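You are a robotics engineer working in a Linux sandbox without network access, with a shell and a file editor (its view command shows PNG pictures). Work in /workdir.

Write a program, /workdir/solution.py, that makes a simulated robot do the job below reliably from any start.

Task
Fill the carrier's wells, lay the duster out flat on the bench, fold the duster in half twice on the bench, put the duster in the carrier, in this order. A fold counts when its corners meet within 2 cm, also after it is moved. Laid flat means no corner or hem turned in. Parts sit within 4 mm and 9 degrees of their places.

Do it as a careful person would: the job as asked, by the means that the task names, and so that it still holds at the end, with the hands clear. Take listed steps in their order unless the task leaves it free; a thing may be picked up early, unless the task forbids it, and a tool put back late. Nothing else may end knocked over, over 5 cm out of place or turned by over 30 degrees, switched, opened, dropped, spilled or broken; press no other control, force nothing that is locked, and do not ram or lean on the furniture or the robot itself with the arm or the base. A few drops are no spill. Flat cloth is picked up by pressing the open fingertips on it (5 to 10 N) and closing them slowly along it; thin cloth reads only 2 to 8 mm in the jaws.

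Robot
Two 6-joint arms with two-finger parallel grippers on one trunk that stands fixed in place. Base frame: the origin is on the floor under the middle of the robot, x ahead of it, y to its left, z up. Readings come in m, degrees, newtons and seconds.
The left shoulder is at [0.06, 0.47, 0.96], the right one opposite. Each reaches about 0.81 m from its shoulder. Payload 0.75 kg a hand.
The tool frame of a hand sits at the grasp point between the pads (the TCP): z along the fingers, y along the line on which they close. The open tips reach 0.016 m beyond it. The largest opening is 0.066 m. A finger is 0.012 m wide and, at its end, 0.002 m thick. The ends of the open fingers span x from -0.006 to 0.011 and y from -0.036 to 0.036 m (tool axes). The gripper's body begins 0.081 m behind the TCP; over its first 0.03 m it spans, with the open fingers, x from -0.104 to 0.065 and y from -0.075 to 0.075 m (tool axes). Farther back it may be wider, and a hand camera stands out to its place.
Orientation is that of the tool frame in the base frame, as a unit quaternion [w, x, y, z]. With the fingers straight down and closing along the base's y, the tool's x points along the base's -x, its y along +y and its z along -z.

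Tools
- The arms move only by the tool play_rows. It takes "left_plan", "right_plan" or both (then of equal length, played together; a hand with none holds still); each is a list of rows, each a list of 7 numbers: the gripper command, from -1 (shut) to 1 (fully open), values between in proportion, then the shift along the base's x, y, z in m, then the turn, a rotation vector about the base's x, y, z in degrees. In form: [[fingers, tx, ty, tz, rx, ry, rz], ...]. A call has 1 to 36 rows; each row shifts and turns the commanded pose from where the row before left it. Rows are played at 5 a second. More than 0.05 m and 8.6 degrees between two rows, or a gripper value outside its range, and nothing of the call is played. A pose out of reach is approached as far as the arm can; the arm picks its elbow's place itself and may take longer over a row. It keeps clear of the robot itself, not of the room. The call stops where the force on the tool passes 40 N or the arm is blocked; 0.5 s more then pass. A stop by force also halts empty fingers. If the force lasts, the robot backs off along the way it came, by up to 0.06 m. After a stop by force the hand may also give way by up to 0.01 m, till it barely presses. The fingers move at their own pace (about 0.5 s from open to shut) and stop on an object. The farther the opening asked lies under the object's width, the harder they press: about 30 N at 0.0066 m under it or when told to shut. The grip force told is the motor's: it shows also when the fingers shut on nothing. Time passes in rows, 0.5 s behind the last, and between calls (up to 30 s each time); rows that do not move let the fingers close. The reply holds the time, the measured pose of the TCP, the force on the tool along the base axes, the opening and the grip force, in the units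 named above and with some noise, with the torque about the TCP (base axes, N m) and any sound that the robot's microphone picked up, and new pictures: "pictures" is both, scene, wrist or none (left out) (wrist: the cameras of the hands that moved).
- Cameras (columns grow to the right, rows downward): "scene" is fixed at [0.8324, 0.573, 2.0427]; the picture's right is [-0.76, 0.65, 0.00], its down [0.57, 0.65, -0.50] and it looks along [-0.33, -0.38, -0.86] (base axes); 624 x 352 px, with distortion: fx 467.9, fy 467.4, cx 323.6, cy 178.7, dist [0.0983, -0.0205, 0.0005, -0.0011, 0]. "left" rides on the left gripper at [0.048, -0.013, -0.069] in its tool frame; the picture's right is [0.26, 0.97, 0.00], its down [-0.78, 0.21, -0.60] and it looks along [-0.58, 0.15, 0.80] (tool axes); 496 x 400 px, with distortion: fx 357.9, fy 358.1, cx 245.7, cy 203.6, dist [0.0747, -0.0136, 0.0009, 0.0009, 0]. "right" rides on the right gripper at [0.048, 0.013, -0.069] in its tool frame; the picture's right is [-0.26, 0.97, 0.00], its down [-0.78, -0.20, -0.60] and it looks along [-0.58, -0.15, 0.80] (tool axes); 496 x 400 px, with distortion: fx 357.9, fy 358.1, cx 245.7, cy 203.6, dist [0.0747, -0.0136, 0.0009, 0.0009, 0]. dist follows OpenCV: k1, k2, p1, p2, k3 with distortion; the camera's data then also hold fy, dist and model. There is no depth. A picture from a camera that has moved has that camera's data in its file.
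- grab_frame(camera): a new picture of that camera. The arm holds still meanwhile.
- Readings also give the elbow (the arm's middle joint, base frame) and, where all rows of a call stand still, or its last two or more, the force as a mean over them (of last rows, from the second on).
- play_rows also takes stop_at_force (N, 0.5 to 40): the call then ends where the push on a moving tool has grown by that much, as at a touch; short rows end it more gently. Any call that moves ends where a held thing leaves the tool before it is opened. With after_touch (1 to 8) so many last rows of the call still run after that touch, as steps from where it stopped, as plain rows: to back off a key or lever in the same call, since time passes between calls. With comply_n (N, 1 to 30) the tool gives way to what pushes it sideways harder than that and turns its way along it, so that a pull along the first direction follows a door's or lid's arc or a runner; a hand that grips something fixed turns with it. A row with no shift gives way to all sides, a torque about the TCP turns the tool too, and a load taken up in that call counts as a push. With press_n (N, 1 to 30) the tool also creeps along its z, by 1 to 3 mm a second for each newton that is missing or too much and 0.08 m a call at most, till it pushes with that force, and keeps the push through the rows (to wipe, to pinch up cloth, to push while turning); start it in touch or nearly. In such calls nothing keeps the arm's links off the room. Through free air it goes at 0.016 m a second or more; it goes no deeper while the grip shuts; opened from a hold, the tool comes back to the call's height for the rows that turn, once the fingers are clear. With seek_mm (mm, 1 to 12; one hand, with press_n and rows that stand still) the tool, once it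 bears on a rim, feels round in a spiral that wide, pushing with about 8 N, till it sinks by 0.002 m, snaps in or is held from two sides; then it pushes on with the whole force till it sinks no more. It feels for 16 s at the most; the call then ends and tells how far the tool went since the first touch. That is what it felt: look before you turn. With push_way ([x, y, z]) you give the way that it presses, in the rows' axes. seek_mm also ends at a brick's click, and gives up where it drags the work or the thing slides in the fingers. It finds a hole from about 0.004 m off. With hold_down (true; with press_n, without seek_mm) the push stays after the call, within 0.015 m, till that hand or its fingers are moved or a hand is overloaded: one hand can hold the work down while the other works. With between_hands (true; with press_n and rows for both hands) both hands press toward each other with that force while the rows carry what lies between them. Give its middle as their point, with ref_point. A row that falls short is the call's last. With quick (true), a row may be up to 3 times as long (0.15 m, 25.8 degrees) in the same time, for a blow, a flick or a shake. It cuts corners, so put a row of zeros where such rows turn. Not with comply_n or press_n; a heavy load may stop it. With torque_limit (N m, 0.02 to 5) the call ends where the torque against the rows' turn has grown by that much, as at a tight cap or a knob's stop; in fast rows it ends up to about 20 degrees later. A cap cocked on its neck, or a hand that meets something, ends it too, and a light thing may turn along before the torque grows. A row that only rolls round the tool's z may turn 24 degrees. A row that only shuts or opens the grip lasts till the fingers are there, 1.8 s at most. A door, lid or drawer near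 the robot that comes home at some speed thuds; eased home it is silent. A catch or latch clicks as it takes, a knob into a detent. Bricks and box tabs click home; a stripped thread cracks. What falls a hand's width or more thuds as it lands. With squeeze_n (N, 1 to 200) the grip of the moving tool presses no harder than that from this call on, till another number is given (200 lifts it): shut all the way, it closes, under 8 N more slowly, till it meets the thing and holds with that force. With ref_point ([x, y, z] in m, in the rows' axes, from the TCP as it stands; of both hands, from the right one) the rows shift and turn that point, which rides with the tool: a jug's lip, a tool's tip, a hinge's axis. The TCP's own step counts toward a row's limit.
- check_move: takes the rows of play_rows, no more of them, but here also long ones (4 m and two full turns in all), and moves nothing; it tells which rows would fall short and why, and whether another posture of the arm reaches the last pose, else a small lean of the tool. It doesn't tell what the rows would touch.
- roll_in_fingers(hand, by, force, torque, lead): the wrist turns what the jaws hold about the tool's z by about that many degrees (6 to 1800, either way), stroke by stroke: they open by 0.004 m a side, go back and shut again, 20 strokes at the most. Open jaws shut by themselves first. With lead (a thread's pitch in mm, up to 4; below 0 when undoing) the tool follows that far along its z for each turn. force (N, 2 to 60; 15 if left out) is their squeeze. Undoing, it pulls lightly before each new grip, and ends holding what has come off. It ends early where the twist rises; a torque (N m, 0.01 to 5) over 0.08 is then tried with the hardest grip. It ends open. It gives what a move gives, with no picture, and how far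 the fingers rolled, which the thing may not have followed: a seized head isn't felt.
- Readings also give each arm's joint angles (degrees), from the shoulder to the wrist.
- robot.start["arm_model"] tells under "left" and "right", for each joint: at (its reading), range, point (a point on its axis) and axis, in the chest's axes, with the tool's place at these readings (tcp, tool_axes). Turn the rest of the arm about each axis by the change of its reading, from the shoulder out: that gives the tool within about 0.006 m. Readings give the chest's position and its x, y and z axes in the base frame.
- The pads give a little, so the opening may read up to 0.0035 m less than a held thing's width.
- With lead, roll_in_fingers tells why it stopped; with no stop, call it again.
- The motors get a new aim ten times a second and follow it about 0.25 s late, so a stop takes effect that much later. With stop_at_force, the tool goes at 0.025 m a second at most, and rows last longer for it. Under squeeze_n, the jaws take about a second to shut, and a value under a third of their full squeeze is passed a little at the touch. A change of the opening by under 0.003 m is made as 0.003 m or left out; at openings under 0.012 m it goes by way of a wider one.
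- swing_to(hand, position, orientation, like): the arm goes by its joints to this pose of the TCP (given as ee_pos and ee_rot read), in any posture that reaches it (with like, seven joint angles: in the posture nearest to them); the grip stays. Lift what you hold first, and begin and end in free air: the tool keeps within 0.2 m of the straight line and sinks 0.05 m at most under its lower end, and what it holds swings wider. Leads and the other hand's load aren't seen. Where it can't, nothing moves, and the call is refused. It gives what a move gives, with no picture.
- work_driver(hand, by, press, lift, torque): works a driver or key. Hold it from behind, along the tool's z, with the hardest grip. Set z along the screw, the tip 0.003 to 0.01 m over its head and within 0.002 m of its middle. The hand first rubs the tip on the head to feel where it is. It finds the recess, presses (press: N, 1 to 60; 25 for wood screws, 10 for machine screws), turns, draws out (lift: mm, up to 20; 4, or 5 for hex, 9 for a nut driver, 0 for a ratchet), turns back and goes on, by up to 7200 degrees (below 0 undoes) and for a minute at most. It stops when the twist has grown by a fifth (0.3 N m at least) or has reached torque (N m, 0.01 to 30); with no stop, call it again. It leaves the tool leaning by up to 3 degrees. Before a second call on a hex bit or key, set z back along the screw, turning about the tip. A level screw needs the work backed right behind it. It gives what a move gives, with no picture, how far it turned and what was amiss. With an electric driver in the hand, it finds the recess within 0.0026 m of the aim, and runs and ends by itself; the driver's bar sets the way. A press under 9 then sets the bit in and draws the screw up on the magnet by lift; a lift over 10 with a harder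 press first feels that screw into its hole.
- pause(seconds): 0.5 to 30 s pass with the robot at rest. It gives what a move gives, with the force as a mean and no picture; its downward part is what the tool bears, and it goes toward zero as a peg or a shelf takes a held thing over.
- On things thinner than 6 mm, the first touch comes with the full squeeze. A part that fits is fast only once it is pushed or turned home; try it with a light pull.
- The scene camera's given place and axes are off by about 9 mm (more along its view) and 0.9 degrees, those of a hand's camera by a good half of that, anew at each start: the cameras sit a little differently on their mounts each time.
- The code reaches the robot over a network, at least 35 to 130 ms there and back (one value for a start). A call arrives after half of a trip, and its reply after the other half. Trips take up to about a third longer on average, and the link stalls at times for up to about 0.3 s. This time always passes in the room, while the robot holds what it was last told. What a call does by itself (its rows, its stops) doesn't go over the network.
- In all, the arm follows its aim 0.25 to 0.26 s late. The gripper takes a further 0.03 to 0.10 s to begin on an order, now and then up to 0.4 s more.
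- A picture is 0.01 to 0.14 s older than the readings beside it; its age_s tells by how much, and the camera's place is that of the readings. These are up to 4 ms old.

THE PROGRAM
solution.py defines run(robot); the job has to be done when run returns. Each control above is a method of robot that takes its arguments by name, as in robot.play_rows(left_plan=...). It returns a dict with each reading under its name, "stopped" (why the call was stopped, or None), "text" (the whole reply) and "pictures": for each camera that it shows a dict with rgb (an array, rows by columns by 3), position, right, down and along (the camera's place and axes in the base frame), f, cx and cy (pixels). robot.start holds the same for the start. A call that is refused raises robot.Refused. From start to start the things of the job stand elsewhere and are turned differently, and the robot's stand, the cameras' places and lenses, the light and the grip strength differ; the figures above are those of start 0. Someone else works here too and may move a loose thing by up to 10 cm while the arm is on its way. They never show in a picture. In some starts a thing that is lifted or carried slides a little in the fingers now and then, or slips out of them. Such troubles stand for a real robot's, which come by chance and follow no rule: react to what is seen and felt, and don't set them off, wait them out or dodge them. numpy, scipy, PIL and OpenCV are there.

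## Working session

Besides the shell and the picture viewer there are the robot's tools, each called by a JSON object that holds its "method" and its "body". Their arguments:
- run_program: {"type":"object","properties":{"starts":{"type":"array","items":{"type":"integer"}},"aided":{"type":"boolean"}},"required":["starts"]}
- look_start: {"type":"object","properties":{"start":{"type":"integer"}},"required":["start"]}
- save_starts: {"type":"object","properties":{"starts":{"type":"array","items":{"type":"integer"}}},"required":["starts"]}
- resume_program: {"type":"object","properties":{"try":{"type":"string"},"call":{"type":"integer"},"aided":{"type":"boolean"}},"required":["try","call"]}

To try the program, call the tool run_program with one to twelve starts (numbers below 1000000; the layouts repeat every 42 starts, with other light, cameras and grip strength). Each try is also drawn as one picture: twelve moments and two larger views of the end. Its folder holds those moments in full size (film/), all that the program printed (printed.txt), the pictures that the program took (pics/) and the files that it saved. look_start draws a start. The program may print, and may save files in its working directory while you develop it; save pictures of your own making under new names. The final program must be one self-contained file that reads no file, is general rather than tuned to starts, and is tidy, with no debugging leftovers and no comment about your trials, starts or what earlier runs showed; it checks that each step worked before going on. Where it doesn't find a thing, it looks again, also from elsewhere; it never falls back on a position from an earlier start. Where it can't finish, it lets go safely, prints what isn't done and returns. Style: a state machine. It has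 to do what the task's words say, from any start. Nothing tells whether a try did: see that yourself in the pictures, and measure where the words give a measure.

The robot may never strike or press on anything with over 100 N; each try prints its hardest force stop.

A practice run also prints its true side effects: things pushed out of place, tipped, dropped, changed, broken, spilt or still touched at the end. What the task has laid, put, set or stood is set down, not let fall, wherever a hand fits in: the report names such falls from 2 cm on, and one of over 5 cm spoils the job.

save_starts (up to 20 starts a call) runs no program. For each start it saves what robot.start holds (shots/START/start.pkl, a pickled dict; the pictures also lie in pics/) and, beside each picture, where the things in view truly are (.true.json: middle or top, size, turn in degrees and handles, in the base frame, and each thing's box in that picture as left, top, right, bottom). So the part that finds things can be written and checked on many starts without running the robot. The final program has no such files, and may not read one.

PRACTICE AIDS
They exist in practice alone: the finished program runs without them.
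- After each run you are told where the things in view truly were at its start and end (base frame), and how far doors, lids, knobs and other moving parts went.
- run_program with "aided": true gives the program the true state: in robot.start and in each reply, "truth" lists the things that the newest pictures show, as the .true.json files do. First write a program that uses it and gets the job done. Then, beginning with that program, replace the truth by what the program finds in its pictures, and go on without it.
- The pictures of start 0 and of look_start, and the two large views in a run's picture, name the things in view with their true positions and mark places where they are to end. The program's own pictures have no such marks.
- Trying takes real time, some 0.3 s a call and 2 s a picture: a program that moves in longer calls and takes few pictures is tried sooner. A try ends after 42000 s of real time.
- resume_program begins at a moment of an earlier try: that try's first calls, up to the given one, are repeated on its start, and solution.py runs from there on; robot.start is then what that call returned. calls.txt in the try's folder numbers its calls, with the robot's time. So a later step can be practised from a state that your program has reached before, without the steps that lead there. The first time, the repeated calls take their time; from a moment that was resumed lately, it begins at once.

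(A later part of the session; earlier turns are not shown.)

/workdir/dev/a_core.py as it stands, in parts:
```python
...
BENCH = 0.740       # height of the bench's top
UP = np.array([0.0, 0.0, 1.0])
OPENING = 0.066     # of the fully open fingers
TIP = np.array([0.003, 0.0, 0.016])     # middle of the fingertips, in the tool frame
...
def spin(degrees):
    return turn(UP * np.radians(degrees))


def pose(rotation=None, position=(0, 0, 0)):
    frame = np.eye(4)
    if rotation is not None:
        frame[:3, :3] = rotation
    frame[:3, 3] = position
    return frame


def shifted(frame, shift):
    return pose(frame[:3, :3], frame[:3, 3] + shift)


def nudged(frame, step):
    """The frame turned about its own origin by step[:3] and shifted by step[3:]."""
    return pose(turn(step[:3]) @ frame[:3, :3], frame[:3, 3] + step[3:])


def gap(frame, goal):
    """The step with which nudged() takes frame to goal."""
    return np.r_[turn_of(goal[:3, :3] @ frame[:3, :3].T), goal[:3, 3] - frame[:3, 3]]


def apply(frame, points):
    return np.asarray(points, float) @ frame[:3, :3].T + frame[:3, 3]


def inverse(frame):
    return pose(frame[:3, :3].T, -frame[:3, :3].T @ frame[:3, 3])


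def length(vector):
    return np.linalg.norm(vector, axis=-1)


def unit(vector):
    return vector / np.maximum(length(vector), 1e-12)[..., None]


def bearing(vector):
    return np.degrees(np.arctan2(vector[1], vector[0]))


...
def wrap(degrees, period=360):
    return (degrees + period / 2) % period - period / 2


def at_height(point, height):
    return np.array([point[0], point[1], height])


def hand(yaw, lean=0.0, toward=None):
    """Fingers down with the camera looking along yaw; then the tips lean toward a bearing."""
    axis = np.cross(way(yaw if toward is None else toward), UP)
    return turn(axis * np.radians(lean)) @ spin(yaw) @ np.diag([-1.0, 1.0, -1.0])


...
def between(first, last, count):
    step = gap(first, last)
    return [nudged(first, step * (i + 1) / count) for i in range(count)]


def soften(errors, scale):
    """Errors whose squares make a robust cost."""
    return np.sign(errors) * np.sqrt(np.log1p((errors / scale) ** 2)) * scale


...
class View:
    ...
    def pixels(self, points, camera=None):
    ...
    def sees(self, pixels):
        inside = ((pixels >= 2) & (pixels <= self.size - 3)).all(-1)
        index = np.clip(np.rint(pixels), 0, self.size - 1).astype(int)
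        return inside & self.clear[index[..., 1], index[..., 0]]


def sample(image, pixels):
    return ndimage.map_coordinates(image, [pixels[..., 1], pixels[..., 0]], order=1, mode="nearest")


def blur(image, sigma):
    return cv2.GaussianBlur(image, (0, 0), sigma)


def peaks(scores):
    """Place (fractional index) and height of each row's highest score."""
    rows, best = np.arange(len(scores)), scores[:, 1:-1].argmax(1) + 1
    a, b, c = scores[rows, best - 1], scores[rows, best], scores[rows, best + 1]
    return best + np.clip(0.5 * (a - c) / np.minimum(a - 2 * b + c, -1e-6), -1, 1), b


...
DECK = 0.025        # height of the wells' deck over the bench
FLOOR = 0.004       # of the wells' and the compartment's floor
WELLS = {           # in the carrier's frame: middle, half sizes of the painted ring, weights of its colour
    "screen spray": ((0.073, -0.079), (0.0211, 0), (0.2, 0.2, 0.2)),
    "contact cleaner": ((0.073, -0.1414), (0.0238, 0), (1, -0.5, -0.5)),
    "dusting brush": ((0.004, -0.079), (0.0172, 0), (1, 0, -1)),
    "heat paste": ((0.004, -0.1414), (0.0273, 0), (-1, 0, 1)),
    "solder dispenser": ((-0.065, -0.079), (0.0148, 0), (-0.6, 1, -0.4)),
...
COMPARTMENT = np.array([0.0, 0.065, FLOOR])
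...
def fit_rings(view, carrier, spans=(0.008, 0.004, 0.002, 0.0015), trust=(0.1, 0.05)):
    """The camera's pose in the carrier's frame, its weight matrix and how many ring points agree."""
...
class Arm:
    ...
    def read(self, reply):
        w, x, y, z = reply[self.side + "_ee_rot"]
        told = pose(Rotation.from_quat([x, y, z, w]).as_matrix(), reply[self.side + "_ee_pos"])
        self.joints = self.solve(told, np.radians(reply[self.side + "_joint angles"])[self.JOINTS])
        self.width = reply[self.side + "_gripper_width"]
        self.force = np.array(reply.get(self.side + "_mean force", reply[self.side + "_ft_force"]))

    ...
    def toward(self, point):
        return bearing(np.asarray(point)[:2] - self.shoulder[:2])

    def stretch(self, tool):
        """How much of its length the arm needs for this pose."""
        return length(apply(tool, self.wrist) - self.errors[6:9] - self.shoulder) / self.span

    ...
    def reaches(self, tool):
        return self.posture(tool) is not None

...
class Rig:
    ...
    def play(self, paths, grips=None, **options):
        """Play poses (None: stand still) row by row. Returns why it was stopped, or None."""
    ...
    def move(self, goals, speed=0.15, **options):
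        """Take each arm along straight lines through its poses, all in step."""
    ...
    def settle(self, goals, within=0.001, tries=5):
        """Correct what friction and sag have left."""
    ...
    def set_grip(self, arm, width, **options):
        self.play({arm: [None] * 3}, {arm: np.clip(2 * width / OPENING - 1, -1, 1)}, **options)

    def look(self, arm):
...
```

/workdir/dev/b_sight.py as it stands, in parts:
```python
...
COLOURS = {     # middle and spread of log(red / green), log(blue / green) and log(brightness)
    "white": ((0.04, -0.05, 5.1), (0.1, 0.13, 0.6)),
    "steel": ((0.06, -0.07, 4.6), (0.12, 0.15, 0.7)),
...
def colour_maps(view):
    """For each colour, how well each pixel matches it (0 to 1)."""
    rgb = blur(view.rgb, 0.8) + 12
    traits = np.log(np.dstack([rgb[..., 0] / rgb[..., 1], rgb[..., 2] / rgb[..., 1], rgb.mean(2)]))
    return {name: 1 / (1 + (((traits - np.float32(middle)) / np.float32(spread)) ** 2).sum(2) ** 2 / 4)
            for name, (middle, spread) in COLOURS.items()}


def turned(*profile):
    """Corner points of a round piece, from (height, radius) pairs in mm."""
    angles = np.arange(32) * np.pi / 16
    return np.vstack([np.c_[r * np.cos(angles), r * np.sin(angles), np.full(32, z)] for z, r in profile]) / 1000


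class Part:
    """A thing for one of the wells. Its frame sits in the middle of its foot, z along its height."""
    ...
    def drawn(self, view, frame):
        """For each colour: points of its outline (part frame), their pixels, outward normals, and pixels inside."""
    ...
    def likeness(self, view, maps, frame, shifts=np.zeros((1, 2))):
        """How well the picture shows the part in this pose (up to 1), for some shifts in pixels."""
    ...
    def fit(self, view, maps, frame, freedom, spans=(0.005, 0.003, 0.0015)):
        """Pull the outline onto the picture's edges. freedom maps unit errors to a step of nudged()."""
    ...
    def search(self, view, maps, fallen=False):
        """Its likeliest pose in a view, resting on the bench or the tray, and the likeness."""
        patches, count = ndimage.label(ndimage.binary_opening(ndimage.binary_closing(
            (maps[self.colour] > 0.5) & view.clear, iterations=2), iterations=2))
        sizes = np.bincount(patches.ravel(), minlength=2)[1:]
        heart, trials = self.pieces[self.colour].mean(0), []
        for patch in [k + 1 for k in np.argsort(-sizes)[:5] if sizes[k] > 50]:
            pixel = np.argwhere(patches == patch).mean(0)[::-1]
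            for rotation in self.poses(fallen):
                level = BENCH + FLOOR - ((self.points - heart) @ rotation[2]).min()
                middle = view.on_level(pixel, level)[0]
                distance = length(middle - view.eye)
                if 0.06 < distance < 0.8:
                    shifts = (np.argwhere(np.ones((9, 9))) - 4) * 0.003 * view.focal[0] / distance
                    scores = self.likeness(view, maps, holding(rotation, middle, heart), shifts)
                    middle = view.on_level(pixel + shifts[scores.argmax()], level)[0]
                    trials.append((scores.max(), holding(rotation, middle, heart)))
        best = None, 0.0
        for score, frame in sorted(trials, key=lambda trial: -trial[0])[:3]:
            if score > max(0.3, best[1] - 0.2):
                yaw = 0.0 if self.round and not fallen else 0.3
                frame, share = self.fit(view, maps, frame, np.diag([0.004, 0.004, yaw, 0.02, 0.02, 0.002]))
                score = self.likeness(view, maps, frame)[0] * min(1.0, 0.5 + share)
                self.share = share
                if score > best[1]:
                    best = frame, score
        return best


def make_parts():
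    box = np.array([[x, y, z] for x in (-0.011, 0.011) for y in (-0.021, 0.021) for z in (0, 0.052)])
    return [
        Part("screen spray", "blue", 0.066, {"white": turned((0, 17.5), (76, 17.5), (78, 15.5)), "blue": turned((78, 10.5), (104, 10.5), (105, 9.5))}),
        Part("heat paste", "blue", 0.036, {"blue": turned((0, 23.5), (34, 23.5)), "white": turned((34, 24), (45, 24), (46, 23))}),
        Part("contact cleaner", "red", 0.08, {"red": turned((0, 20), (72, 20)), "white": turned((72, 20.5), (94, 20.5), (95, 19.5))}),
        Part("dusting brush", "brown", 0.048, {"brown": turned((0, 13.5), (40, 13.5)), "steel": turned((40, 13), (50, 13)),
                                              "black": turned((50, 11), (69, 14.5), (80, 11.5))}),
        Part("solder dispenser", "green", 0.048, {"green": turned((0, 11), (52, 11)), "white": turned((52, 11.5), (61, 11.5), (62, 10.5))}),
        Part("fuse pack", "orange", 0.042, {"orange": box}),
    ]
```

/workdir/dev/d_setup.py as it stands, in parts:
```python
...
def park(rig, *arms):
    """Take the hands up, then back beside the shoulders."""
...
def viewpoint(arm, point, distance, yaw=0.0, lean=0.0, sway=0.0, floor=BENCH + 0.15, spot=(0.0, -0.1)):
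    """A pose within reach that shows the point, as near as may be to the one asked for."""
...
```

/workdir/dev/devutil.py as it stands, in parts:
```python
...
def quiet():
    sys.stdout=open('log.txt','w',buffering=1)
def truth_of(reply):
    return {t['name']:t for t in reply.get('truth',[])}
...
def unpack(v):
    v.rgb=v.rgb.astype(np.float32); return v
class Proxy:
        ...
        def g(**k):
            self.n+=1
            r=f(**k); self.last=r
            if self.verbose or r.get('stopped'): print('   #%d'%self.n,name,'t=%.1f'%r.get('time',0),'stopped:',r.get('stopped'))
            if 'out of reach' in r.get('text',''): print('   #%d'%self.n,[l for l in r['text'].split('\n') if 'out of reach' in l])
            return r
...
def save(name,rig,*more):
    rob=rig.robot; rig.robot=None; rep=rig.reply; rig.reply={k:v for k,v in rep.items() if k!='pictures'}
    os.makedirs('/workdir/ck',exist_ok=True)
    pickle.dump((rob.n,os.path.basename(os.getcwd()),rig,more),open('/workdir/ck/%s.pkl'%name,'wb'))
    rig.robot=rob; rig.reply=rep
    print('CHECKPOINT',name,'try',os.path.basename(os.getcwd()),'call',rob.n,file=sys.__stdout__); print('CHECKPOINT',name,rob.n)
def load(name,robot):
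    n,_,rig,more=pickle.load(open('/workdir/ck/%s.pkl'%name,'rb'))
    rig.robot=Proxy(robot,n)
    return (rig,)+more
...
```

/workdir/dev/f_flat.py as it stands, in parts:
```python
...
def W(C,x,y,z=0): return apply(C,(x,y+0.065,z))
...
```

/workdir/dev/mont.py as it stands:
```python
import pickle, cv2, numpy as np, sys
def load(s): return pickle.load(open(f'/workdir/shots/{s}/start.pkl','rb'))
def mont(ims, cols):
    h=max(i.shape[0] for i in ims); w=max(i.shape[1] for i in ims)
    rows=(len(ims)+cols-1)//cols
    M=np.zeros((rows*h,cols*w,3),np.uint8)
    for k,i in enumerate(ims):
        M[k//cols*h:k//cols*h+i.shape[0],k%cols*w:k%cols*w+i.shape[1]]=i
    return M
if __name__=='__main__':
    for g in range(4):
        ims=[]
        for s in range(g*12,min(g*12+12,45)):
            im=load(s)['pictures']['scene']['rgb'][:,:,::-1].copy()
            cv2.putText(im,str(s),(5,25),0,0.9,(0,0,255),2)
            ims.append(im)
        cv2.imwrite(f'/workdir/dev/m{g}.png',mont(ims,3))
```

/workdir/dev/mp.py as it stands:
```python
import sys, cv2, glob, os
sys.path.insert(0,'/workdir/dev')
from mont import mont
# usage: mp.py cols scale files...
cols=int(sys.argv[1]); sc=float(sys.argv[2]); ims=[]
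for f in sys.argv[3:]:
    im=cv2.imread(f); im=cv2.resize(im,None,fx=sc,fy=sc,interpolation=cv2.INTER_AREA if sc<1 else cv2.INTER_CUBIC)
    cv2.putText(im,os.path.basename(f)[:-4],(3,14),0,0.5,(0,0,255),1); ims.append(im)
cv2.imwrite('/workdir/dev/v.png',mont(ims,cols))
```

View /workdir/dev/v.png

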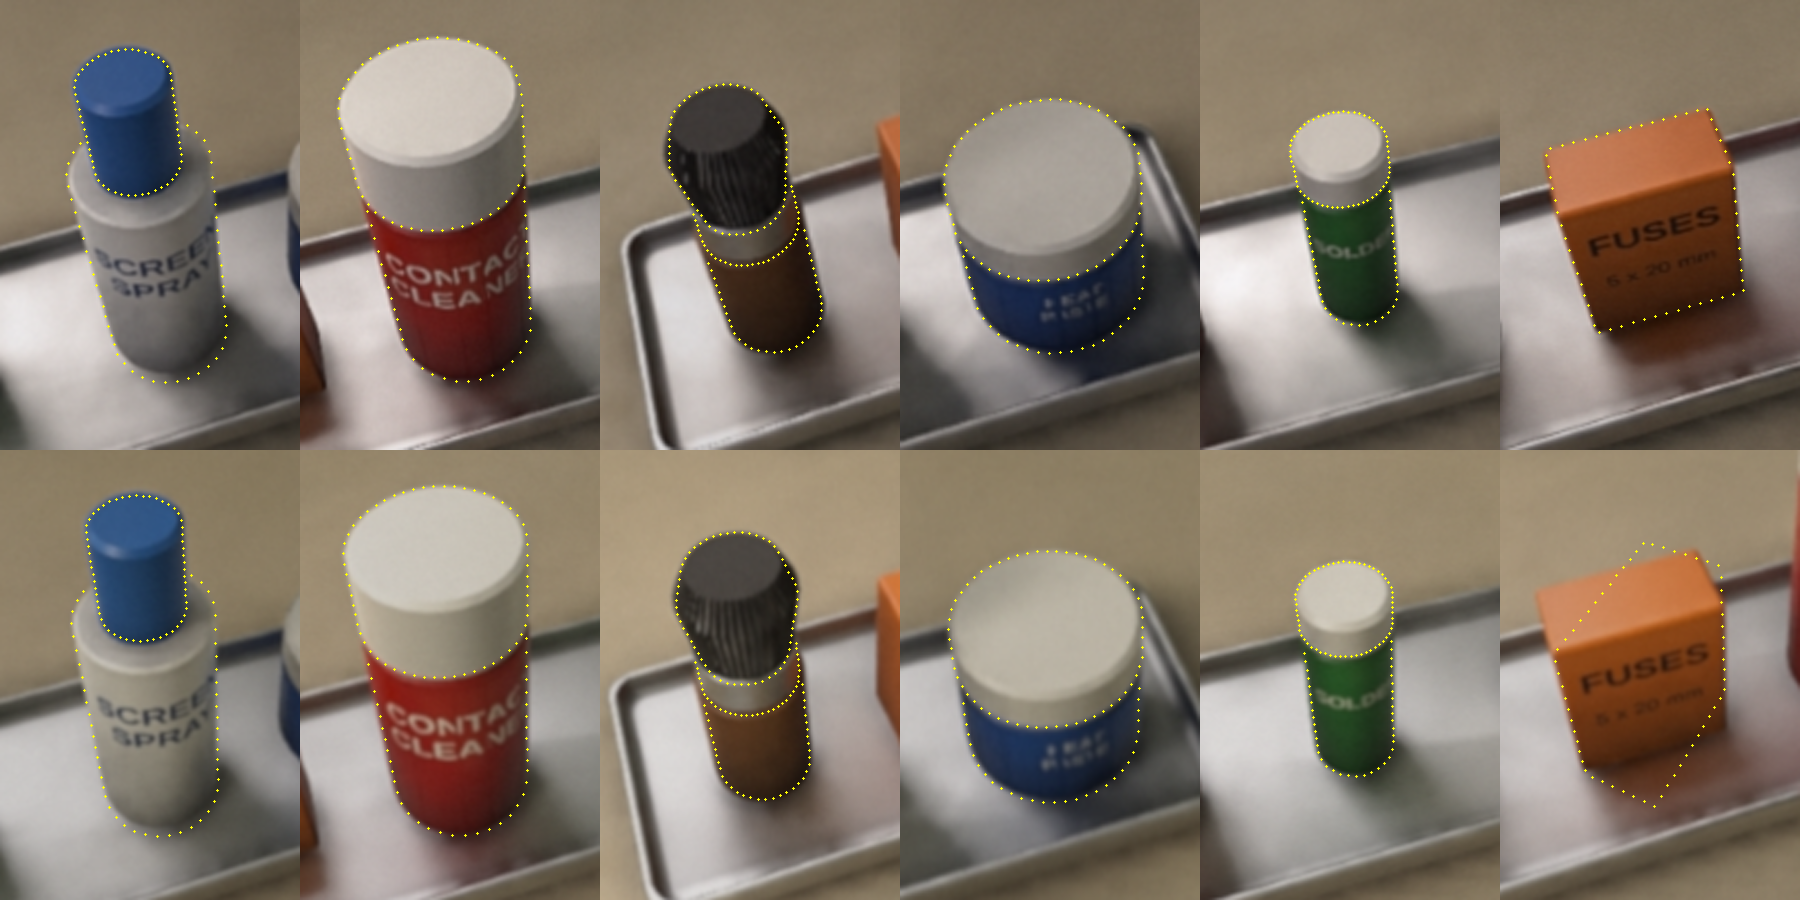

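```bash
cd /workdir; cat > dev/t17.py <<'E'
import sys; sys.path.insert(0,'/workdir/dev')
from devutil import *
from b_sight import *
import b_sight
def box(a,b,h,z0): return np.array([[x,y,z] for x in (-a,a) for y in (-b,b) for z in (z0,h)])/1000
M={
 'screen spray':(lambda p:{'white':turned((0,p[0]-p[4]),(p[4],p[0]),(p[1]-p[4],p[0]),(p[1],p[0]-p[4])),'blue':turned((p[1],p[2]),(105-p[3],p[2]),(105,p[2]-p[3]))},[17,78,10.5,1,1.5]),
 'heat paste':(lambda p:{'blue':turned((0,p[0]-p[4]),(p[4],p[0]),(p[1],p[0])),'white':turned((p[1],p[2]),(46-p[3],p[2]),(46,p[2]-p[3]))},[23,34,24,1,1]),
 'contact cleaner':(lambda p:{'red':turned((0,p[0]-p[4]),(p[4],p[0]),(p[1],p[0])),'white':turned((p[1],p[2]),(95-p[3],p[2]),(95,p[2]-p[3]))},[20,72,20,1,1]),
 'solder dispenser':(lambda p:{'green':turned((0,p[0]-p[4]),(p[4],p[0]),(p[1],p[0])),'white':turned((p[1],p[2]),(62-p[3],p[2]),(62,p[2]-p[3]))},[11,52,11.5,1,1]),
 'dusting brush':(lambda p:{'brown':turned((0,p[0]-1),(1,p[0]),(p[1],p[0])),'steel':turned((p[1],p[2]),(p[3],p[2])),'black':turned((p[3],p[4]),(p[5],p[6]),(80,p[7]))},[13.5,40,13,50,11,69,14.5,11.5]),
 'fuse pack':(lambda p:{'orange':box(p[0],p[1],52,p[2])},[11,21,0]),
}
parts={p.name:p for p in make_parts()}
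D={n:[] for n in M}
for S in (0,26,1,32,21,34,5,13):
    T,V,C=pickle.load(open('/workdir/runs/059_start%d/log.pkl'%S,'rb')); off=apply(C,COMPARTMENT)-T['carrier']['top']
    for m,v in V[2:]:
        v=unpack(v); maps=colour_maps(v)
        for n in M:
            F=pose(spin(T[n]['yaw']+90),at_height(T[n]['centre'],0.744)+off)
            if v.sees(v.pixels(apply(F,parts[n].points))).mean()>0.9:
                F,sh=parts[n].fit(v,maps,F,np.diag([0.004,0.004,0.02,0.02,0.02,0.002]),(0.007,0.004,0.002))
                D[n].append([v,maps,F,at_height(T[n]['centre'],0.744)+off])
for n,(f,p) in M.items():
    p=np.array(p,float); p0=p.copy(); part=parts[n]; d=D[n]
    for it in range(3):
        part.pieces=f(p); obs=[]
        for v,maps,F,_ in d:
            o={}; img=blur(v.rgb,0.6); span=3-0.5*it; offs=np.arange(-span-1.5,span+1.6,0.5)
            for col,(pts,px,out,_) in part.drawn(v,F).items():
                lines=px[:,None]+offs[None,:,None]*out[:,None]; val=np.stack([sample(img[...,k],lines) for k in range(3)],-1)
                idx,h=peaks(length(val[:,6:]-val[:,:-6])); g=v.sees(lines).all(1)&(h>20)&(abs(idx*0.5-span)<span-0.6); o[col]=(px+(idx*0.5-span)[:,None]*out)[g]
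            obs.append(o)
        def res(x):
            P=f(x[:len(p)]); r=[(x[:len(p)]-p0)/2]
            for (v,_,F,_),o,s in zip(d,obs,x[len(p):].reshape(-1,4)):
                G=nudged(F,np.r_[0,0,s[3]/50,s[:3]/1000]); r.append([(G[2,3]-0.744)/0.003,s[3]/3])
                for col,q in o.items():
                    px=v.pixels(apply(G,P[col])); h=px[cv2.convexHull(np.float32(px),returnPoints=False).ravel()]; nn=unit(np.roll(h,-1,0)-h)[:,::-1]*[1,-1]
                    r.append(soften(((q[:,None]-h)*nn).sum(2).max(1),0.5)/0.7)
            return np.concatenate(r)
        x=least_squares(res,np.r_[p,np.zeros(4*len(d))],diff_step=None,max_nfev=12,x_scale=1.0).x; p=x[:len(p)]
        for e,s in zip(d,x[len(p):].reshape(-1,4)): e[2]=nudged(e[2],np.r_[0,0,s[3]/50,s[:3]/1000])
    E=np.array([e[2][:3,3]-e[3] for e in d])*1e3
    print(n,len(d),p.round(2),'offset',E.mean(0).round(1),E.std(0).round(1))
    part.pieces=f(p); cs={c:[] for c in part.pieces}
    for v,_,F,_ in d:
        rgb=blur(v.rgb,0.8)+12; tr=np.log(np.dstack([rgb[...,0]/rgb[...,1],rgb[...,2]/rgb[...,1],rgb.mean(2)]))
        for c,(_,_,_,inn) in part.drawn(v,F).items(): cs[c].append(np.stack([sample(tr[...,k],inn[v.sees(inn)]) for k in range(3)],-1))
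    for c in cs: print('    ',c,np.percentile(np.vstack(cs[c]),[10,50,90],axis=0).T.round(2).tolist())
E
time python3 dev/t17.py
```

```text
screen spray 13 [17.62 75.27 10.8   1.12  1.58] offset [-0.5 -1.6  0.4] [1.3 1.7 0.5]
     white [[-0.05, -0.02, 0.03], [-0.06, -0.01, 0.05], [4.57, 4.96, 5.27]]
     blue [[-0.55, -0.46, -0.28], [0.33, 0.43, 0.47], [4.22, 4.55, 4.92]]
heat paste 12 [23.97 32.78 23.83  0.98  1.23] offset [ 0.1 -0.9  0. ] [1.4 1.4 0.6]
     blue [[-0.41, -0.26, -0.14], [0.23, 0.39, 0.5], [3.94, 4.18, 4.42]]
     white [[-0.03, -0.01, 0.04], [-0.09, -0.03, -0.02], [5.03, 5.24, 5.41]]
contact cleaner 8 [20.63 70.69 20.62  1.54 -0.02] offset [ 2.5 -2.2  1. ] [1.  1.6 0.9]
     red [[0.33, 0.77, 1.08], [-0.17, -0.08, -0.02], [4.01, 4.31, 4.71]]
     white [[-0.03, -0.01, 0.04], [-0.08, -0.02, 0.0], [4.88, 5.34, 5.52]]
solder dispenser 12 [11.56 51.07 11.5   1.24  0.69] offset [ 1.8 -1.9  0.1] [0.9 1.7 0.7]
     green [[-0.56, -0.39, -0.2], [-0.51, -0.34, -0.18], [3.87, 4.13, 4.47]]
     white [[-0.03, -0.01, 0.04], [-0.07, -0.02, 0.0], [4.91, 5.33, 5.53]]
dusting brush 10 [14.42 43.39 13.29 53.87 12.24 72.21 14.91 11.63] offset [ 5.  -2.5  1.2] [2.1 1.9 1.4]
     brown [[0.22, 0.29, 0.34], [-0.35, -0.26, -0.13], [3.77, 4.09, 4.42]]
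     steel [[-0.01, 0.05, 0.24], [-0.17, -0.09, -0.02], [4.34, 4.7, 5.01]]
     black [[-0.01, 0.02, 0.07], [-0.06, -0.01, 0.03], [3.69, 4.14, 4.56]]
fuse pack 9 [10.46 21.07 -0.3 ] offset [ 4.6 -2.1 -0. ] [1.9 1.9 1.1]
     orange [[0.41, 0.53, 0.59], [-0.77, -0.57, -0.35], [4.13, 4.52, 5.15]]
real	0m27.210s
user	0m40.407s
sys	0m0.479s
```

```bash
cd /workdir; python3 - <<'E'
import sys; sys.path.insert(0,'/workdir/dev')
from devutil import *
from b_sight import *
out=pickle.load(open('/tmp/fits.pkl','rb')); parts={p.name:p for p in make_parts()}
for n,v,F in out:
    if n in('contact cleaner','heat paste'):
        p=parts[n]; inn=p.drawn(v,F)[p.colour][3].astype(int); print(n,np.median(v.rgb[inn[:,1],inn[:,0]],0),np.median(v.rgb[280:300,230:260].reshape(-1,3),0))
E
```

```text
contact cleaner [84. 30. 25.] [132. 118.  97.]
heat paste [24. 34. 52.] [111.  99.  81.]
contact cleaner [109.5  36.   29. ] [140.  125.   98.5]
heat paste [34. 46. 66.] [130. 116.  88.]
contact cleaner [118.  44.  40.] [164. 158. 140.]
heat paste [33. 51. 86.] [155. 149. 130.]
contact cleaner [130.   44.5  40. ] [169. 158. 136.]
heat paste [38.5 56.  96.5] [156. 146. 124.]
contact cleaner [109.  43.  41.] [151. 144. 123.]
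heat paste [37. 50. 75.] [136. 128. 108.]
contact cleaner [90. 33. 30.] [123. 117.  97.]
heat paste [31. 44. 67.] [119. 113.  92.]
contact cleaner [102.   36.5  33.5] [135. 129. 108.]
heat paste [33.  46.5 71. ] [136. 129. 107.]
contact cleaner [117.   39.   32.5] [151. 143. 119.]
heat paste [36. 56. 90.] [147. 138. 112.]
```

```bash
cd /workdir; ls runs/059_start0/film runs/057_start1/film; python3 dev/mp.py 2 1 runs/059_start0/film/end*.png runs/057_start1/film/end*.png 2>&1 | tail -1
```

```text
runs/057_start1/film:
00_268s.png
01_283s.png
02_299s.png
03_317s.png
04_333s.png
05_351s.png
06_351s.png
07_367s.png
08_373s.png
09_376s.png
10_385s.png
11_385s.png

runs/059_start0/film:
00_0s.png
01_12s.png
02_17s.png
03_32s.png
04_38s.png
05_50s.png
06_57s.png
07_70s.png
08_70s.png
09_81s.png
10_86s.png
11_92s.png
```

```bash
cd /workdir; python3 dev/mp.py 2 1 runs/059_start0/film/{09,11}*.png runs/057_start1/film/{08,09}*.png
```

```text
(no output)
```

View /workdir/dev/v.png

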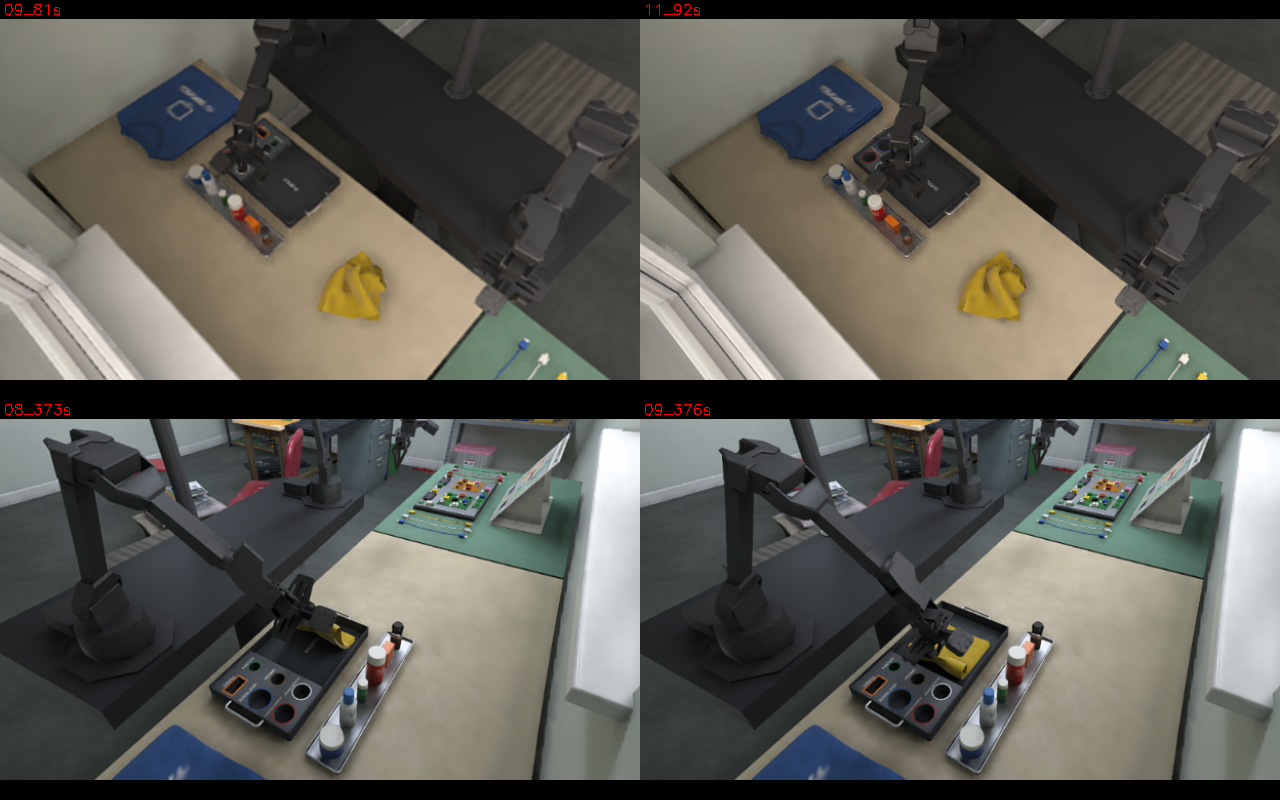

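```bash
cd /workdir; python3 - <<'E'
import re
s=open('dev/b_sight.py').read()
a=s.index('    "white": (('); b=s.index('}\n',a)
s=s[:a]+'''    "white": ((0.0, -0.03, 5.15), (0.07, 0.08, 0.5)),
    "steel": ((0.06, -0.09, 4.7), (0.14, 0.12, 0.5)),
    "black": ((0.02, -0.01, 4.0), (0.08, 0.08, 0.45)),
    "red": ((0.9, -0.08, 4.3), (0.33, 0.13, 0.6)),
    "green": ((-0.45, -0.38, 4.1), (0.2, 0.22, 0.6)),
    "blue": ((-0.36, 0.42, 4.35), (0.2, 0.18, 0.6)),
    "orange": ((0.53, -0.57, 4.6), (0.13, 0.24, 0.6)),
    "brown": ((0.29, -0.26, 4.1), (0.09, 0.13, 0.45)),
'''+s[b:]
a=s.index('def make_parts')
s=s[:a]+'''def make_parts():
    box = np.array([[x, y, z] for x in (-0.0107, 0.0107) for y in (-0.021, 0.021) for z in (0, 0.052)])
    return [
        Part("heat paste", "blue", 0.037, {
            "blue": turned((0, 23), (1.2, 24), (33, 24)), "white": turned((33, 24), (45, 24), (46, 23))}),
        Part("contact cleaner", "red", 0.078, {
            "red": turned((0, 19.7), (1, 20.5), (71, 20.5)), "white": turned((71, 20.5), (93.7, 20.5), (95, 19.2))}),
        Part("screen spray", "blue", 0.068, {
            "white": turned((0, 16), (1.5, 17.5), (73.5, 17.5), (75, 16)),
            "blue": turned((75, 10.8), (104, 10.8), (105, 9.7))}),
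        Part("dusting brush", "brown", 0.05, {
            "brown": turned((0, 13), (1, 14), (43, 14)), "steel": turned((43, 13), (54, 13)),
            "black": turned((54, 12), (72, 14.5), (80, 11.4))}),
        Part("solder dispenser", "green", 0.05, {
            "green": turned((0, 10.7), (1, 11.5), (51, 11.5)), "white": turned((51, 11.5), (60.8, 11.5), (62, 10.3))}),
        Part("fuse pack", "orange", 0.046, {"orange": box}),
    ]
'''
s=s.replace('''[:3]:
            if score > max(0.3, best[1] - 0.2):''','''[:6]:
            if score > max(0.3, best[1]):''').replace("[0] * min(1.0, 0.5 + share)","[0] * share")
open('dev/b_sight.py','w').write(s)
E
python3 dev/t16.py; grep -h "house-call" shots/1/pics/*.true.json | head -2; python3 - <<'E'
import json,glob
for f in glob.glob('/workdir/shots/1/pics/*scene*.true.json'):
    t=json.load(open(f)); t=t if isinstance(t,list) else t.get('things',t)
    print([x for x in t if 'house' in x['name'] or 'tray' in x['name']])
E
```

```text
0  |  4.0  1.1 -1.6 0.64 0.79 |  4.2 -0.1  0.5 0.66 0.92 |  4.5  0.6  0.1 0.63 0.92 |  2.8  1.4 -0.9 0.54 0.86 |  4.8  0.4 -1.3 0.68 0.89 |  6.9  1.2 -1.7 0.56 0.92 0.18
26  |  2.8  0.1 -1.8 0.60 0.75 |  2.1 -0.4  0.7 0.55 0.86 |  2.7  0.2  1.0 0.59 0.92 |  2.0 -0.0 -1.3 0.50 0.76 |  3.2 -0.4 -1.4 0.60 0.81 |  4.3  0.3 -1.7 0.52 0.92 0.23
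1  | -0.9 -4.1  0.4 0.63 0.90 |  2.1 -4.0  1.9 0.64 0.91 |  6.1 -3.9  3.0 0.67 0.88 | -1.4 -3.6  0.2 0.70 0.90 |  1.8 -4.9  0.2 0.70 0.92 |  7.4 -4.7 -0.9 0.62 0.95 0.18
32  |  0.5 -4.2  0.0 0.72 0.87 |  3.7 -4.6  3.0 0.70 0.94 |  9.5 -4.9  2.3 0.76 0.92 | -1.5 -3.6 -0.3 0.65 0.84 |  3.5 -4.5  1.0 0.68 0.86 | 10.1 -5.3 -1.3 0.70 0.97 0.12
21  |  0.1 -2.2 -1.0 0.63 0.78 |  1.9 -3.0  1.7 0.64 0.89 |  6.2 -3.8  0.2 0.71 0.83 | -1.3 -1.4  0.4 0.62 0.82 |  2.0 -2.3  0.3 0.60 0.80 |  8.0 -3.8 -2.6 0.76 0.95 0.09
34  |  0.7 -1.8 -0.2 0.69 0.89 |  1.9 -2.2  1.2 0.60 0.86 |  4.1 -2.2  1.3 0.69 0.85 | -0.0 -1.7 -0.4 0.65 0.86 |  2.8 -1.8 -0.2 0.70 0.88 |  6.9 -2.3 -2.6 0.73 0.97 0.10
5  |  1.5 -1.1 -0.8 0.71 0.85 |  1.3 -2.1  0.9 0.67 0.91 |  3.0 -2.2 -0.0 0.77 0.90 |  1.5 -0.8  0.5 0.71 0.89 |  2.7 -0.9 -0.2 0.74 0.92 |  3.9 -2.3 -2.6 0.66 1.00 0.13
13  | -0.5  0.3 -0.7 0.74 0.91 |  0.3 -0.6 -0.2 0.70 0.94 |  0.9 -0.8 -0.6 0.78 0.92 | -0.3  0.2 -0.8 0.70 0.86 |  1.1 -0.3 -1.2 0.74 0.91 |  2.9 -1.2 -2.7 0.72 0.98 0.15
{"time_s": 0.0, "things": [{"name": "screen spray", "centre": [0.57, -0.365, 0.796], "size": [0.035, 0.035, 0.105], "yaw": -93.0, "tilt": 0, "foot_top_z": [0.744, 0.849]}, {"name": "contact cleaner", "centre": [0.578, -0.236, 0.791], "size": [0.041, 0.041, 0.095], "yaw": -93.0, "tilt": 0, "foot_top_z": [0.744, 0.839]}, {"name": "dusting brush", "centre": [0.585, -0.111, 0.784], "size": [0.029, 0.029, 0.08], "yaw": -93.0, "tilt": 0, "foot_top_z": [0.744, 0.824]}, {"name": "heat paste", "centre": [0.566, -0.43, 0.767], "size": [0.048, 0.048, 0.046], "yaw": -93.0, "tilt": 0, "foot_top_z": [0.744, 0.79]}, {"name": "solder dispenser", "centre": [0.574, -0.3, 0.775], "size": [0.023, 0.023, 0.062], "yaw": -93.0, "tilt": 0, "foot_top_z": [0.744, 0.806]}, {"name": "fuse pack",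 "centre": [0.581, -0.171, 0.77], "size": [0.042, 0.022, 0.052], "yaw": -93.0, "tilt": 0, "foot_top_z": [0.744, 0.796]}, {"name": "duster", "centre": [0.51, 0.17, 0.761], "corners": [[0.638, 0.12, 0.741], [0.552, 0.273, 0.742], [0.429, 0.17, 0.744], [0.426, 0.112, 0.761]], "top_z": 0.809, "own_corners": [[0.484, 0.178, 0.741], [0.426, 0.112, 0.761], [0.634, 0.136, 0.741], [0.552, 0.273, 0.742]], "lies_open": 0.24, "box": [233, 130, 375, 282]}, {"name": "bench", "top": [0.577, -0.206, 0.74], "size": [1.31, 0.675], "yaw": -93.0}, {"name": "carrier", "top": [0.389, -0.21, 0.744], "size": [0.22, 0.216], "yaw": -93.0}, {"name": "house-call carrier", "centre": [0.385, -0.275, 0.757], "size": [0.402, 0.224, 0.034], "yaw": -93.0, "tilt": 0, "foot_top_z": [0.74, 0.774], "box": [-17, -5, 87, 109]}, {"name": "long steel tray", "centre": [0.576, -0.27, 0.746], "size": [0.4, 0.08, 0.012], "yaw": -93.0, "tilt": 0, "foot_top_z": [0.74, 0.752], "box": [74, 208, 89, 236]}, {"name": "folded blue t-shirt", "centre": [0.436, -0.683, 0.769], "size": [0.286, 0.372, 0.02], "yaw": -92.0, "tilt": 0, "foot_top_z": [0.76, 0.779]}, {"name": "folded blue t-shirt", "centre": [0.442, -0.691, 0.749], "size": [0.286, 0.372, 0.02], "yaw": -95.0, "tilt": 0, "foot_top_z": [0.736, 0.762]}]}
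{"time_s": 0.0, "things": [{"name": "screen spray", "centre": [0.57, -0.365, 0.796], "size": [0.035, 0.035, 0.105], "yaw": -93.0, "tilt": 0, "foot_top_z": [0.744, 0.849], "box": [290, 122, 337, 211]}, {"name": "contact cleaner", "centre": [0.578, -0.236, 0.791], "size": [0.041, 0.041, 0.095], "yaw": -93.0, "tilt": 0, "foot_top_z": [0.744, 0.839], "box": [447, 85, 500, 100]}, {"name": "dusting brush", "centre": [0.585, -0.111, 0.784], "size": [0.029, 0.029, 0.08], "yaw": -93.0, "tilt": 0, "foot_top_z": [0.744, 0.824]}, {"name": "heat paste", "centre": [0.566, -0.43, 0.767], "size": [0.048, 0.048, 0.046], "yaw": -93.0, "tilt": 0, "foot_top_z": [0.744, 0.79], "box": [211, 129, 267, 196]}, {"name": "solder dispenser", "centre": [0.574, -0.3, 0.775], "size": [0.023, 0.023, 0.062], "yaw": -93.0, "tilt": 0, "foot_top_z": [0.744, 0.806], "box": [368, 114, 404, 169]}, {"name": "fuse pack", "centre": [0.581, -0.171, 0.77], "size": [0.042, 0.022, 0.052], "yaw": -93.0, "tilt": 0, "foot_top_z": [0.744, 0.796]}, {"name": "duster", "centre": [0.51, 0.17, 0.761], "corners": [[0.638, 0.12, 0.741], [0.552, 0.273, 0.742], [0.429, 0.17, 0.744], [0.426, 0.112, 0.761]], "top_z": 0.809, "own_corners": [[0.484, 0.178, 0.741], [0.426, 0.112, 0.761], [0.634, 0.136, 0.741], [0.552, 0.273, 0.742]], "lies_open": 0.24}, {"name": "bench", "top": [0.577, -0.206, 0.74], "size": [1.31, 0.675], "yaw": -93.0}, {"name": "carrier", "top": [0.389, -0.21, 0.744], "size": [0.22, 0.216], "yaw": -93.0}, {"name": "house-call carrier", "centre": [0.385, -0.275, 0.757], "size": [0.402, 0.224, 0.034], "yaw": -93.0, "tilt": 0, "foot_top_z": [0.74, 0.774], "box": [128, -6, 510, 87]}, {"name": "long steel tray", "centre": [0.576, -0.27, 0.746], "size": [0.4, 0.08, 0.012], "yaw": -93.0, "tilt": 0, "foot_top_z": [0.74, 0.752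], "box": [193, 53, 508, 194]}, {"name": "folded blue t-shirt", "centre": [0.436, -0.683, 0.769], "size": [0.286, 0.372, 0.02], "yaw": -92.0, "tilt": 0, "foot_top_z": [0.76, 0.779], "box": [-17, -5, 118, 235]}, {"name": "folded blue t-shirt", "centre": [0.442, -0.691, 0.749], "size": [0.286, 0.372, 0.02], "yaw": -95.0, "tilt": 0, "foot_top_z": [0.736, 0.762], "box": [30, -4, 118, 165]}]}
[{'name': 'house-call carrier', 'centre': [0.385, -0.275, 0.757], 'size': [0.402, 0.224, 0.034], 'yaw': -93.0, 'tilt': 0, 'foot_top_z': [0.74, 0.774], 'box': [202, 177, 360, 316]}, {'name': 'long steel tray', 'centre': [0.576, -0.27, 0.746], 'size': [0.4, 0.08, 0.012], 'yaw': -93.0, 'tilt': 0, 'foot_top_z': [0.74, 0.752], 'box': [297, 207, 405, 348]}]
```

```bash
cd /workdir; cat > dev/c_parts.py <<'E'
from d_setup import *
from b_sight import *


# ---------------------------------------------------------------- room for the hand

OVER_PARTS = BENCH + 0.13       # fingertips at this height pass over everything


def hand_points(opening):
    """Points on the fingers, the camera and the front of the gripper's body, in the tool frame."""
    fingers = [(x, side * y, TIP[2] - back) for back in np.arange(0, 0.1, 0.008) for side in (1, -1)
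               for x in np.linspace(-0.004 - 0.313 * back, 0.01 + 0.222 * back, 4)
               for y in np.linspace(opening / 2, opening / 2 + 0.003 + 0.37 * back, 3)]
    body = [(x, y, -0.081) for x in np.linspace(-0.104, 0.065, 12) for y in np.linspace(-0.075, 0.075, 11)
            if abs(x) < 0.05 or abs(y) < 0.035]
    camera = [(x, y, -0.066) for x in (0.035, 0.05, 0.065) for y in (-0.03, -0.015, 0, 0.015, 0.03)]
    return np.array(fingers + body + camera)


def solid(part, frame):
    """An obstacle: the frame of its foot, its half sizes and the radius by which its plan is rounded."""
    if part.round:
        return frame, np.array([0, 0, part.height / 2]), part.radius
    return frame, part.points.max(0) * [1, 1, 0.5], 0.0


def carrier_solids(carrier):
    """The deck and the walls with their handles."""
    boxes = (((0, -0.112), (0.112, 0.068, DECK / 2)), ((0.11, 0), (0.003, 0.18, 0.016)),
             ((-0.11, 0), (0.003, 0.18, 0.016)), ((0, 0.188), (0.112, 0.013, 0.017)), ((0, -0.188), (0.112, 0.013, 0.017)))
    return [(carrier @ pose(position=(x, y, 0)), np.array(half), 0.0) for (x, y), half in boxes]


def clearance(points, solids):
    least = points[:, 2].min() - BENCH
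    for frame, half, radius in solids:
        beyond = abs(apply(inverse(frame), points) - UP * half[2]) - half
        sideways = length(np.maximum(beyond[:, :2], 0)) + np.minimum(beyond[:, :2].max(1), 0) - radius
        least = min(least, np.maximum(sideways, beyond[:, 2]).min())
    return least


def backed(tool, distance):
    return shifted(tool, -distance * tool[:3, 2])


def hovering(tool):
    """The pose from which the hand goes in: back along its fingers, above everything, looking at the spot."""
    tool = shifted(backed(tool, 0.08), 0.012 * tool[:3, 0])
    return shifted(tool, UP * max(0.0, OVER_PARTS - apply(tool, hand_points(OPENING))[:, 2].min()))


def width_in(part, hold):
    return np.ptp(part.points @ hold[:3, 1])


def cheapest(arm, part, choices, spare, solids):
    """Of some (part's frame, tool in that frame), the one with most room and ease, behind its cost."""
    rated = []
    for frame, hold in choices:
        tool = frame @ hold
        if arm.stretch(tool) < 0.955 and tool[2, 2] < -0.45:
            room = clearance(apply(tool, hand_points(min(width_in(part, hold) + spare, OPENING))), solids)
            twist = abs(wrap(bearing(tool[:3, 1]) - 90 - arm.toward(tool[:3, 3])))
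            if room > -0.002:
                rated.append((120 * max(0, 0.008 - room) + twist / 200 + 20 * max(0, arm.stretch(tool) - 0.91), frame, hold))
    for cost, frame, hold in sorted(rated, key=lambda choice: choice[0]):
        if arm.reaches(frame @ hold) and arm.reaches(hovering(frame @ hold)):
            return cost, frame, hold
    return np.inf, None, None


def alike(part, frame):
    """The poses that leave the part standing as in this one."""
    return [frame @ pose(spin(yaw)) for yaw in range(0, 360, 10 if part.round else 180)]


def plan_hold(arm, part, goal, solids):
    """How to hold the part (the tool in its frame) so that it can be taken up and stood at the goal, or None."""
    best = np.inf, None
    for lean in sorted(range(-56, 57, 8), key=abs):
        if abs(lean) / 60 > best[0]:
            break
        holds = [pose(hand(yaw, lean), UP * part.hold) for yaw in ((0,) if part.round else (0, 90))]
        for hold in holds:
            taking, frame, _ = cheapest(arm, part, [(frame, hold) for frame in alike(part, part.frame)], 0.018, solids)
            if taking < best[0]:
                cost = abs(lean) / 60 + taking + cheapest(arm, part, [(f, hold) for f in alike(part, goal)], 0.008, solids)[0]
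                if cost < best[0]:
                    best = cost, inverse(part.frame) @ frame @ hold
    return best[1]


def plan_carry(arm, part, held, last, solids, detour):
    """The lowest clear way from where the hand is to above a tool pose. held: the part in the tool frame."""
    first = arm.tool
    points = np.vstack([hand_points(arm.width), apply(held, part.points[::2] if part.round else part.points)])
    for height in np.arange(0.046, 0.14, 0.012):
        ends = [shifted(tool, UP * (BENCH + height - apply(tool, points)[:, 2].min())) for tool in (first, last)]
        halfway = between(*ends, 2)[0]
        for share in (0.0, 0.3, 0.6):
            bend = shifted(halfway, share * at_height(detour - halfway[:3, 3], 0))
            line = between(ends[0], bend, 8) + between(bend, ends[1], 8)
            if clearance(np.vstack([apply(tool, points) for tool in line[1:-2]]), solids) > 0.011:
                return [ends[0], bend, ends[1]]
    return [ends[0], halfway, ends[1]]


def well_frame(carrier, name):
    return carrier @ pose(position=(*WELLS[name][0], FLOOR))
E
cat > dev/x_parts.py <<'E'
from f_flat import *
from c_parts import *
from t16 import overlay
def mark(part,v,F,name):
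    im=cv2.resize(np.uint8(v.rgb[...,::-1]),None,fx=1,fy=1)
    if F is not None:
        for col,(_,px,_,inn) in part.drawn(v,F).items():
            for q in px: cv2.circle(im,tuple(np.rint(q).astype(int).tolist()),1,(0,255,255),-1)
    cv2.imwrite('g%s.png'%name,im)
def tr(rig,name):
    t=truth_of(rig.robot.last).get(name); return t and (t['centre'],t['tilt'],t['yaw'])
E
cat > solution.py <<'E'
import sys; sys.path.insert(0,'/workdir/dev')
from x_parts import *
def inhand(rig,R,part,held,name):
    v=rig.look(R); maps=colour_maps(v); A=R.tool[:3,:3]
    fr=np.zeros((6,6)); fr[:3,:3]=A*[0.02,0.1,0.02]; fr[3:,3:]=A*[0.005,0.0007,0.006]
    F,sh=part.fit(v,maps,R.tool@held,fr); new=inverse(R.tool)@F; P=pose(position=UP*part.hold); g=gap(held@P,new@P)
    print('  in hand',np.degrees(g[:3]).round(1),(g[3:]*1e3).round(1),'share %.2f like %.2f w %.4f'%(sh,part.likeness(v,maps,F)[0],R.width),tr(rig,part.name)); mark(part,v,F,name)
    return new,v
def run(robot):
    quiet(); S=os.getcwd().split('start')[-1]
    rig,cal=load('cal_'+S,robot); R=rig.right; C=cal.carrier; yaw=bearing(C[:3,0]); parts=make_parts(); best={}
    for dy in (0.05,-0.06,-0.17):
        p=W(C,0.2,dy,0.03); rig.move({R:viewpoint(R,p,0.36,yaw=yaw-R.toward(p),spot=(0,-0.2))},speed=0.25); v=rig.look(R); maps=colour_maps(v)
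        for part in parts:
            F,sc=part.search(v,maps)
            if sc>best.get(part,0.3): best[part]=sc; part.frame=F
    print([(p.name,round(s,2)) for p,s in best.items()])
    for i,part in enumerate(parts):
        solids=carrier_solids(C)+[solid(o,o.frame) for o in parts if o is not part]; goal=well_frame(C,part.name); t0=time.time()
        hold=plan_hold(R,part,goal,solids); T=part.frame@hold
        print(part.name,'yaw %.0f lean %.0f stretch %.2f'%(bearing(T[:3,1])-90,np.degrees(np.arccos(-T[2,2])),R.stretch(T)),'%.1f s'%(time.time()-t0))
        rig.move({R:hovering(T)},speed=0.2,grips={R:1}); v=rig.look(R); maps=colour_maps(v); F,sc=part.search(v,maps); mark(part,v,F,'%da'%i)
        print('  seen',(F[:3,3]-part.frame[:3,3])*1e3,'z',F[2,3],sc); part.frame=F; hold=plan_hold(R,part,goal,solids); T=F@hold
        rig.move({R:backed(T,0.05)},grips={R:G(min(width_in(part,hold)+0.018,OPENING))}); rig.move({R:backed(T,0.012)},speed=0.08); rig.move({R:T},speed=0.05); rig.settle({R:T},0.0012,2)
        print('  at',gap(R.tool,T)*1e3); rig.set_grip(R,0,squeeze_n=12); print('  shut',R.width,gap(R.tool,T)*1e3,R.force)
        held=inverse(hold); rig.move({R:shifted(R.tool,UP*0.03)},speed=0.08)
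        held,_=inhand(rig,R,part,held,'%db'%i)
        _,goal,_=cheapest(R,part,[(f,inverse(held)) for f in alike(part,goal)],0.008,solids)
        path=plan_carry(R,part,held,goal@inverse(held),solids,apply(C,COMPARTMENT)); print('  carry height',(path[0]@held)[2,3]-BENCH,'yaw',bearing(path[-1][:3,1])-90)
        print(rig.move({R:path},speed=0.12)); T=goal@inverse(held); rig.move({R:shifted(T,UP*0.033)},speed=0.06)
        held,v=inhand(rig,R,part,held,'%dc'%i); T=goal@inverse(held)
        cam,w,n=fit_rings(v,C,(0.004,0.002,0.0015),(0.01,0.003))
        if n: print('  rings',n,(well_frame(v.pose@inverse(cam),part.name)[:3,3]-goal[:3,3])*1e3)
        rig.move({R:shifted(T,UP*0.026)},speed=0.03); rig.settle({R:shifted(T,UP*0.026)},0.0008,3); print('  over',((R.tool@held)[:3,3]-goal[:3,3])*1e3,R.force)
        why=rig.move({R:shifted(T,UP*0.012)},speed=0.025,stop_at_force=8); print('  in',((R.tool@held)[:3,3]-goal[:3,3])*1e3,R.force,why)
        rig.play({R:[None]*8},press_n=4,push_way=[0,0,-1]); print('  pressed',((R.tool@held)[:3,3]-goal[:3,3])*1e3,R.force)
        if (R.tool@held)[2,3]-goal[2,3]>0.008:
            rig.play({R:[None]*8},press_n=6,push_way=[0,0,-1],seek_mm=6); print('  sought',((R.tool@held)[:3,3]-goal[:3,3])*1e3,R.force,rig.reply['text'][-400:])
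        rig.set_grip(R,width_in(part,hold)+0.009); T=R.tool
        rig.move({R:backed(T,0.06)},speed=0.08); rig.move({R:hovering(T)},grips={R:1}); v=rig.look(R); maps=colour_maps(v)
        F,sh=part.fit(v,maps,goal,np.diag([0.05,0.05,0.1,0.003,0.003,0.005])); mark(part,v,F,'%dd'%i); g=gap(goal,F)
        print('  seated',np.degrees(g[:3]).round(1),(g[3:]*1e3).round(1),'%.2f %.2f'%(sh,part.likeness(v,maps,F)[0]),tr(rig,part.name),goal[:2,3]); part.frame=goal
    park(rig,R); save('filled_'+S,rig,cal)
E
```

```text
(no output)
```

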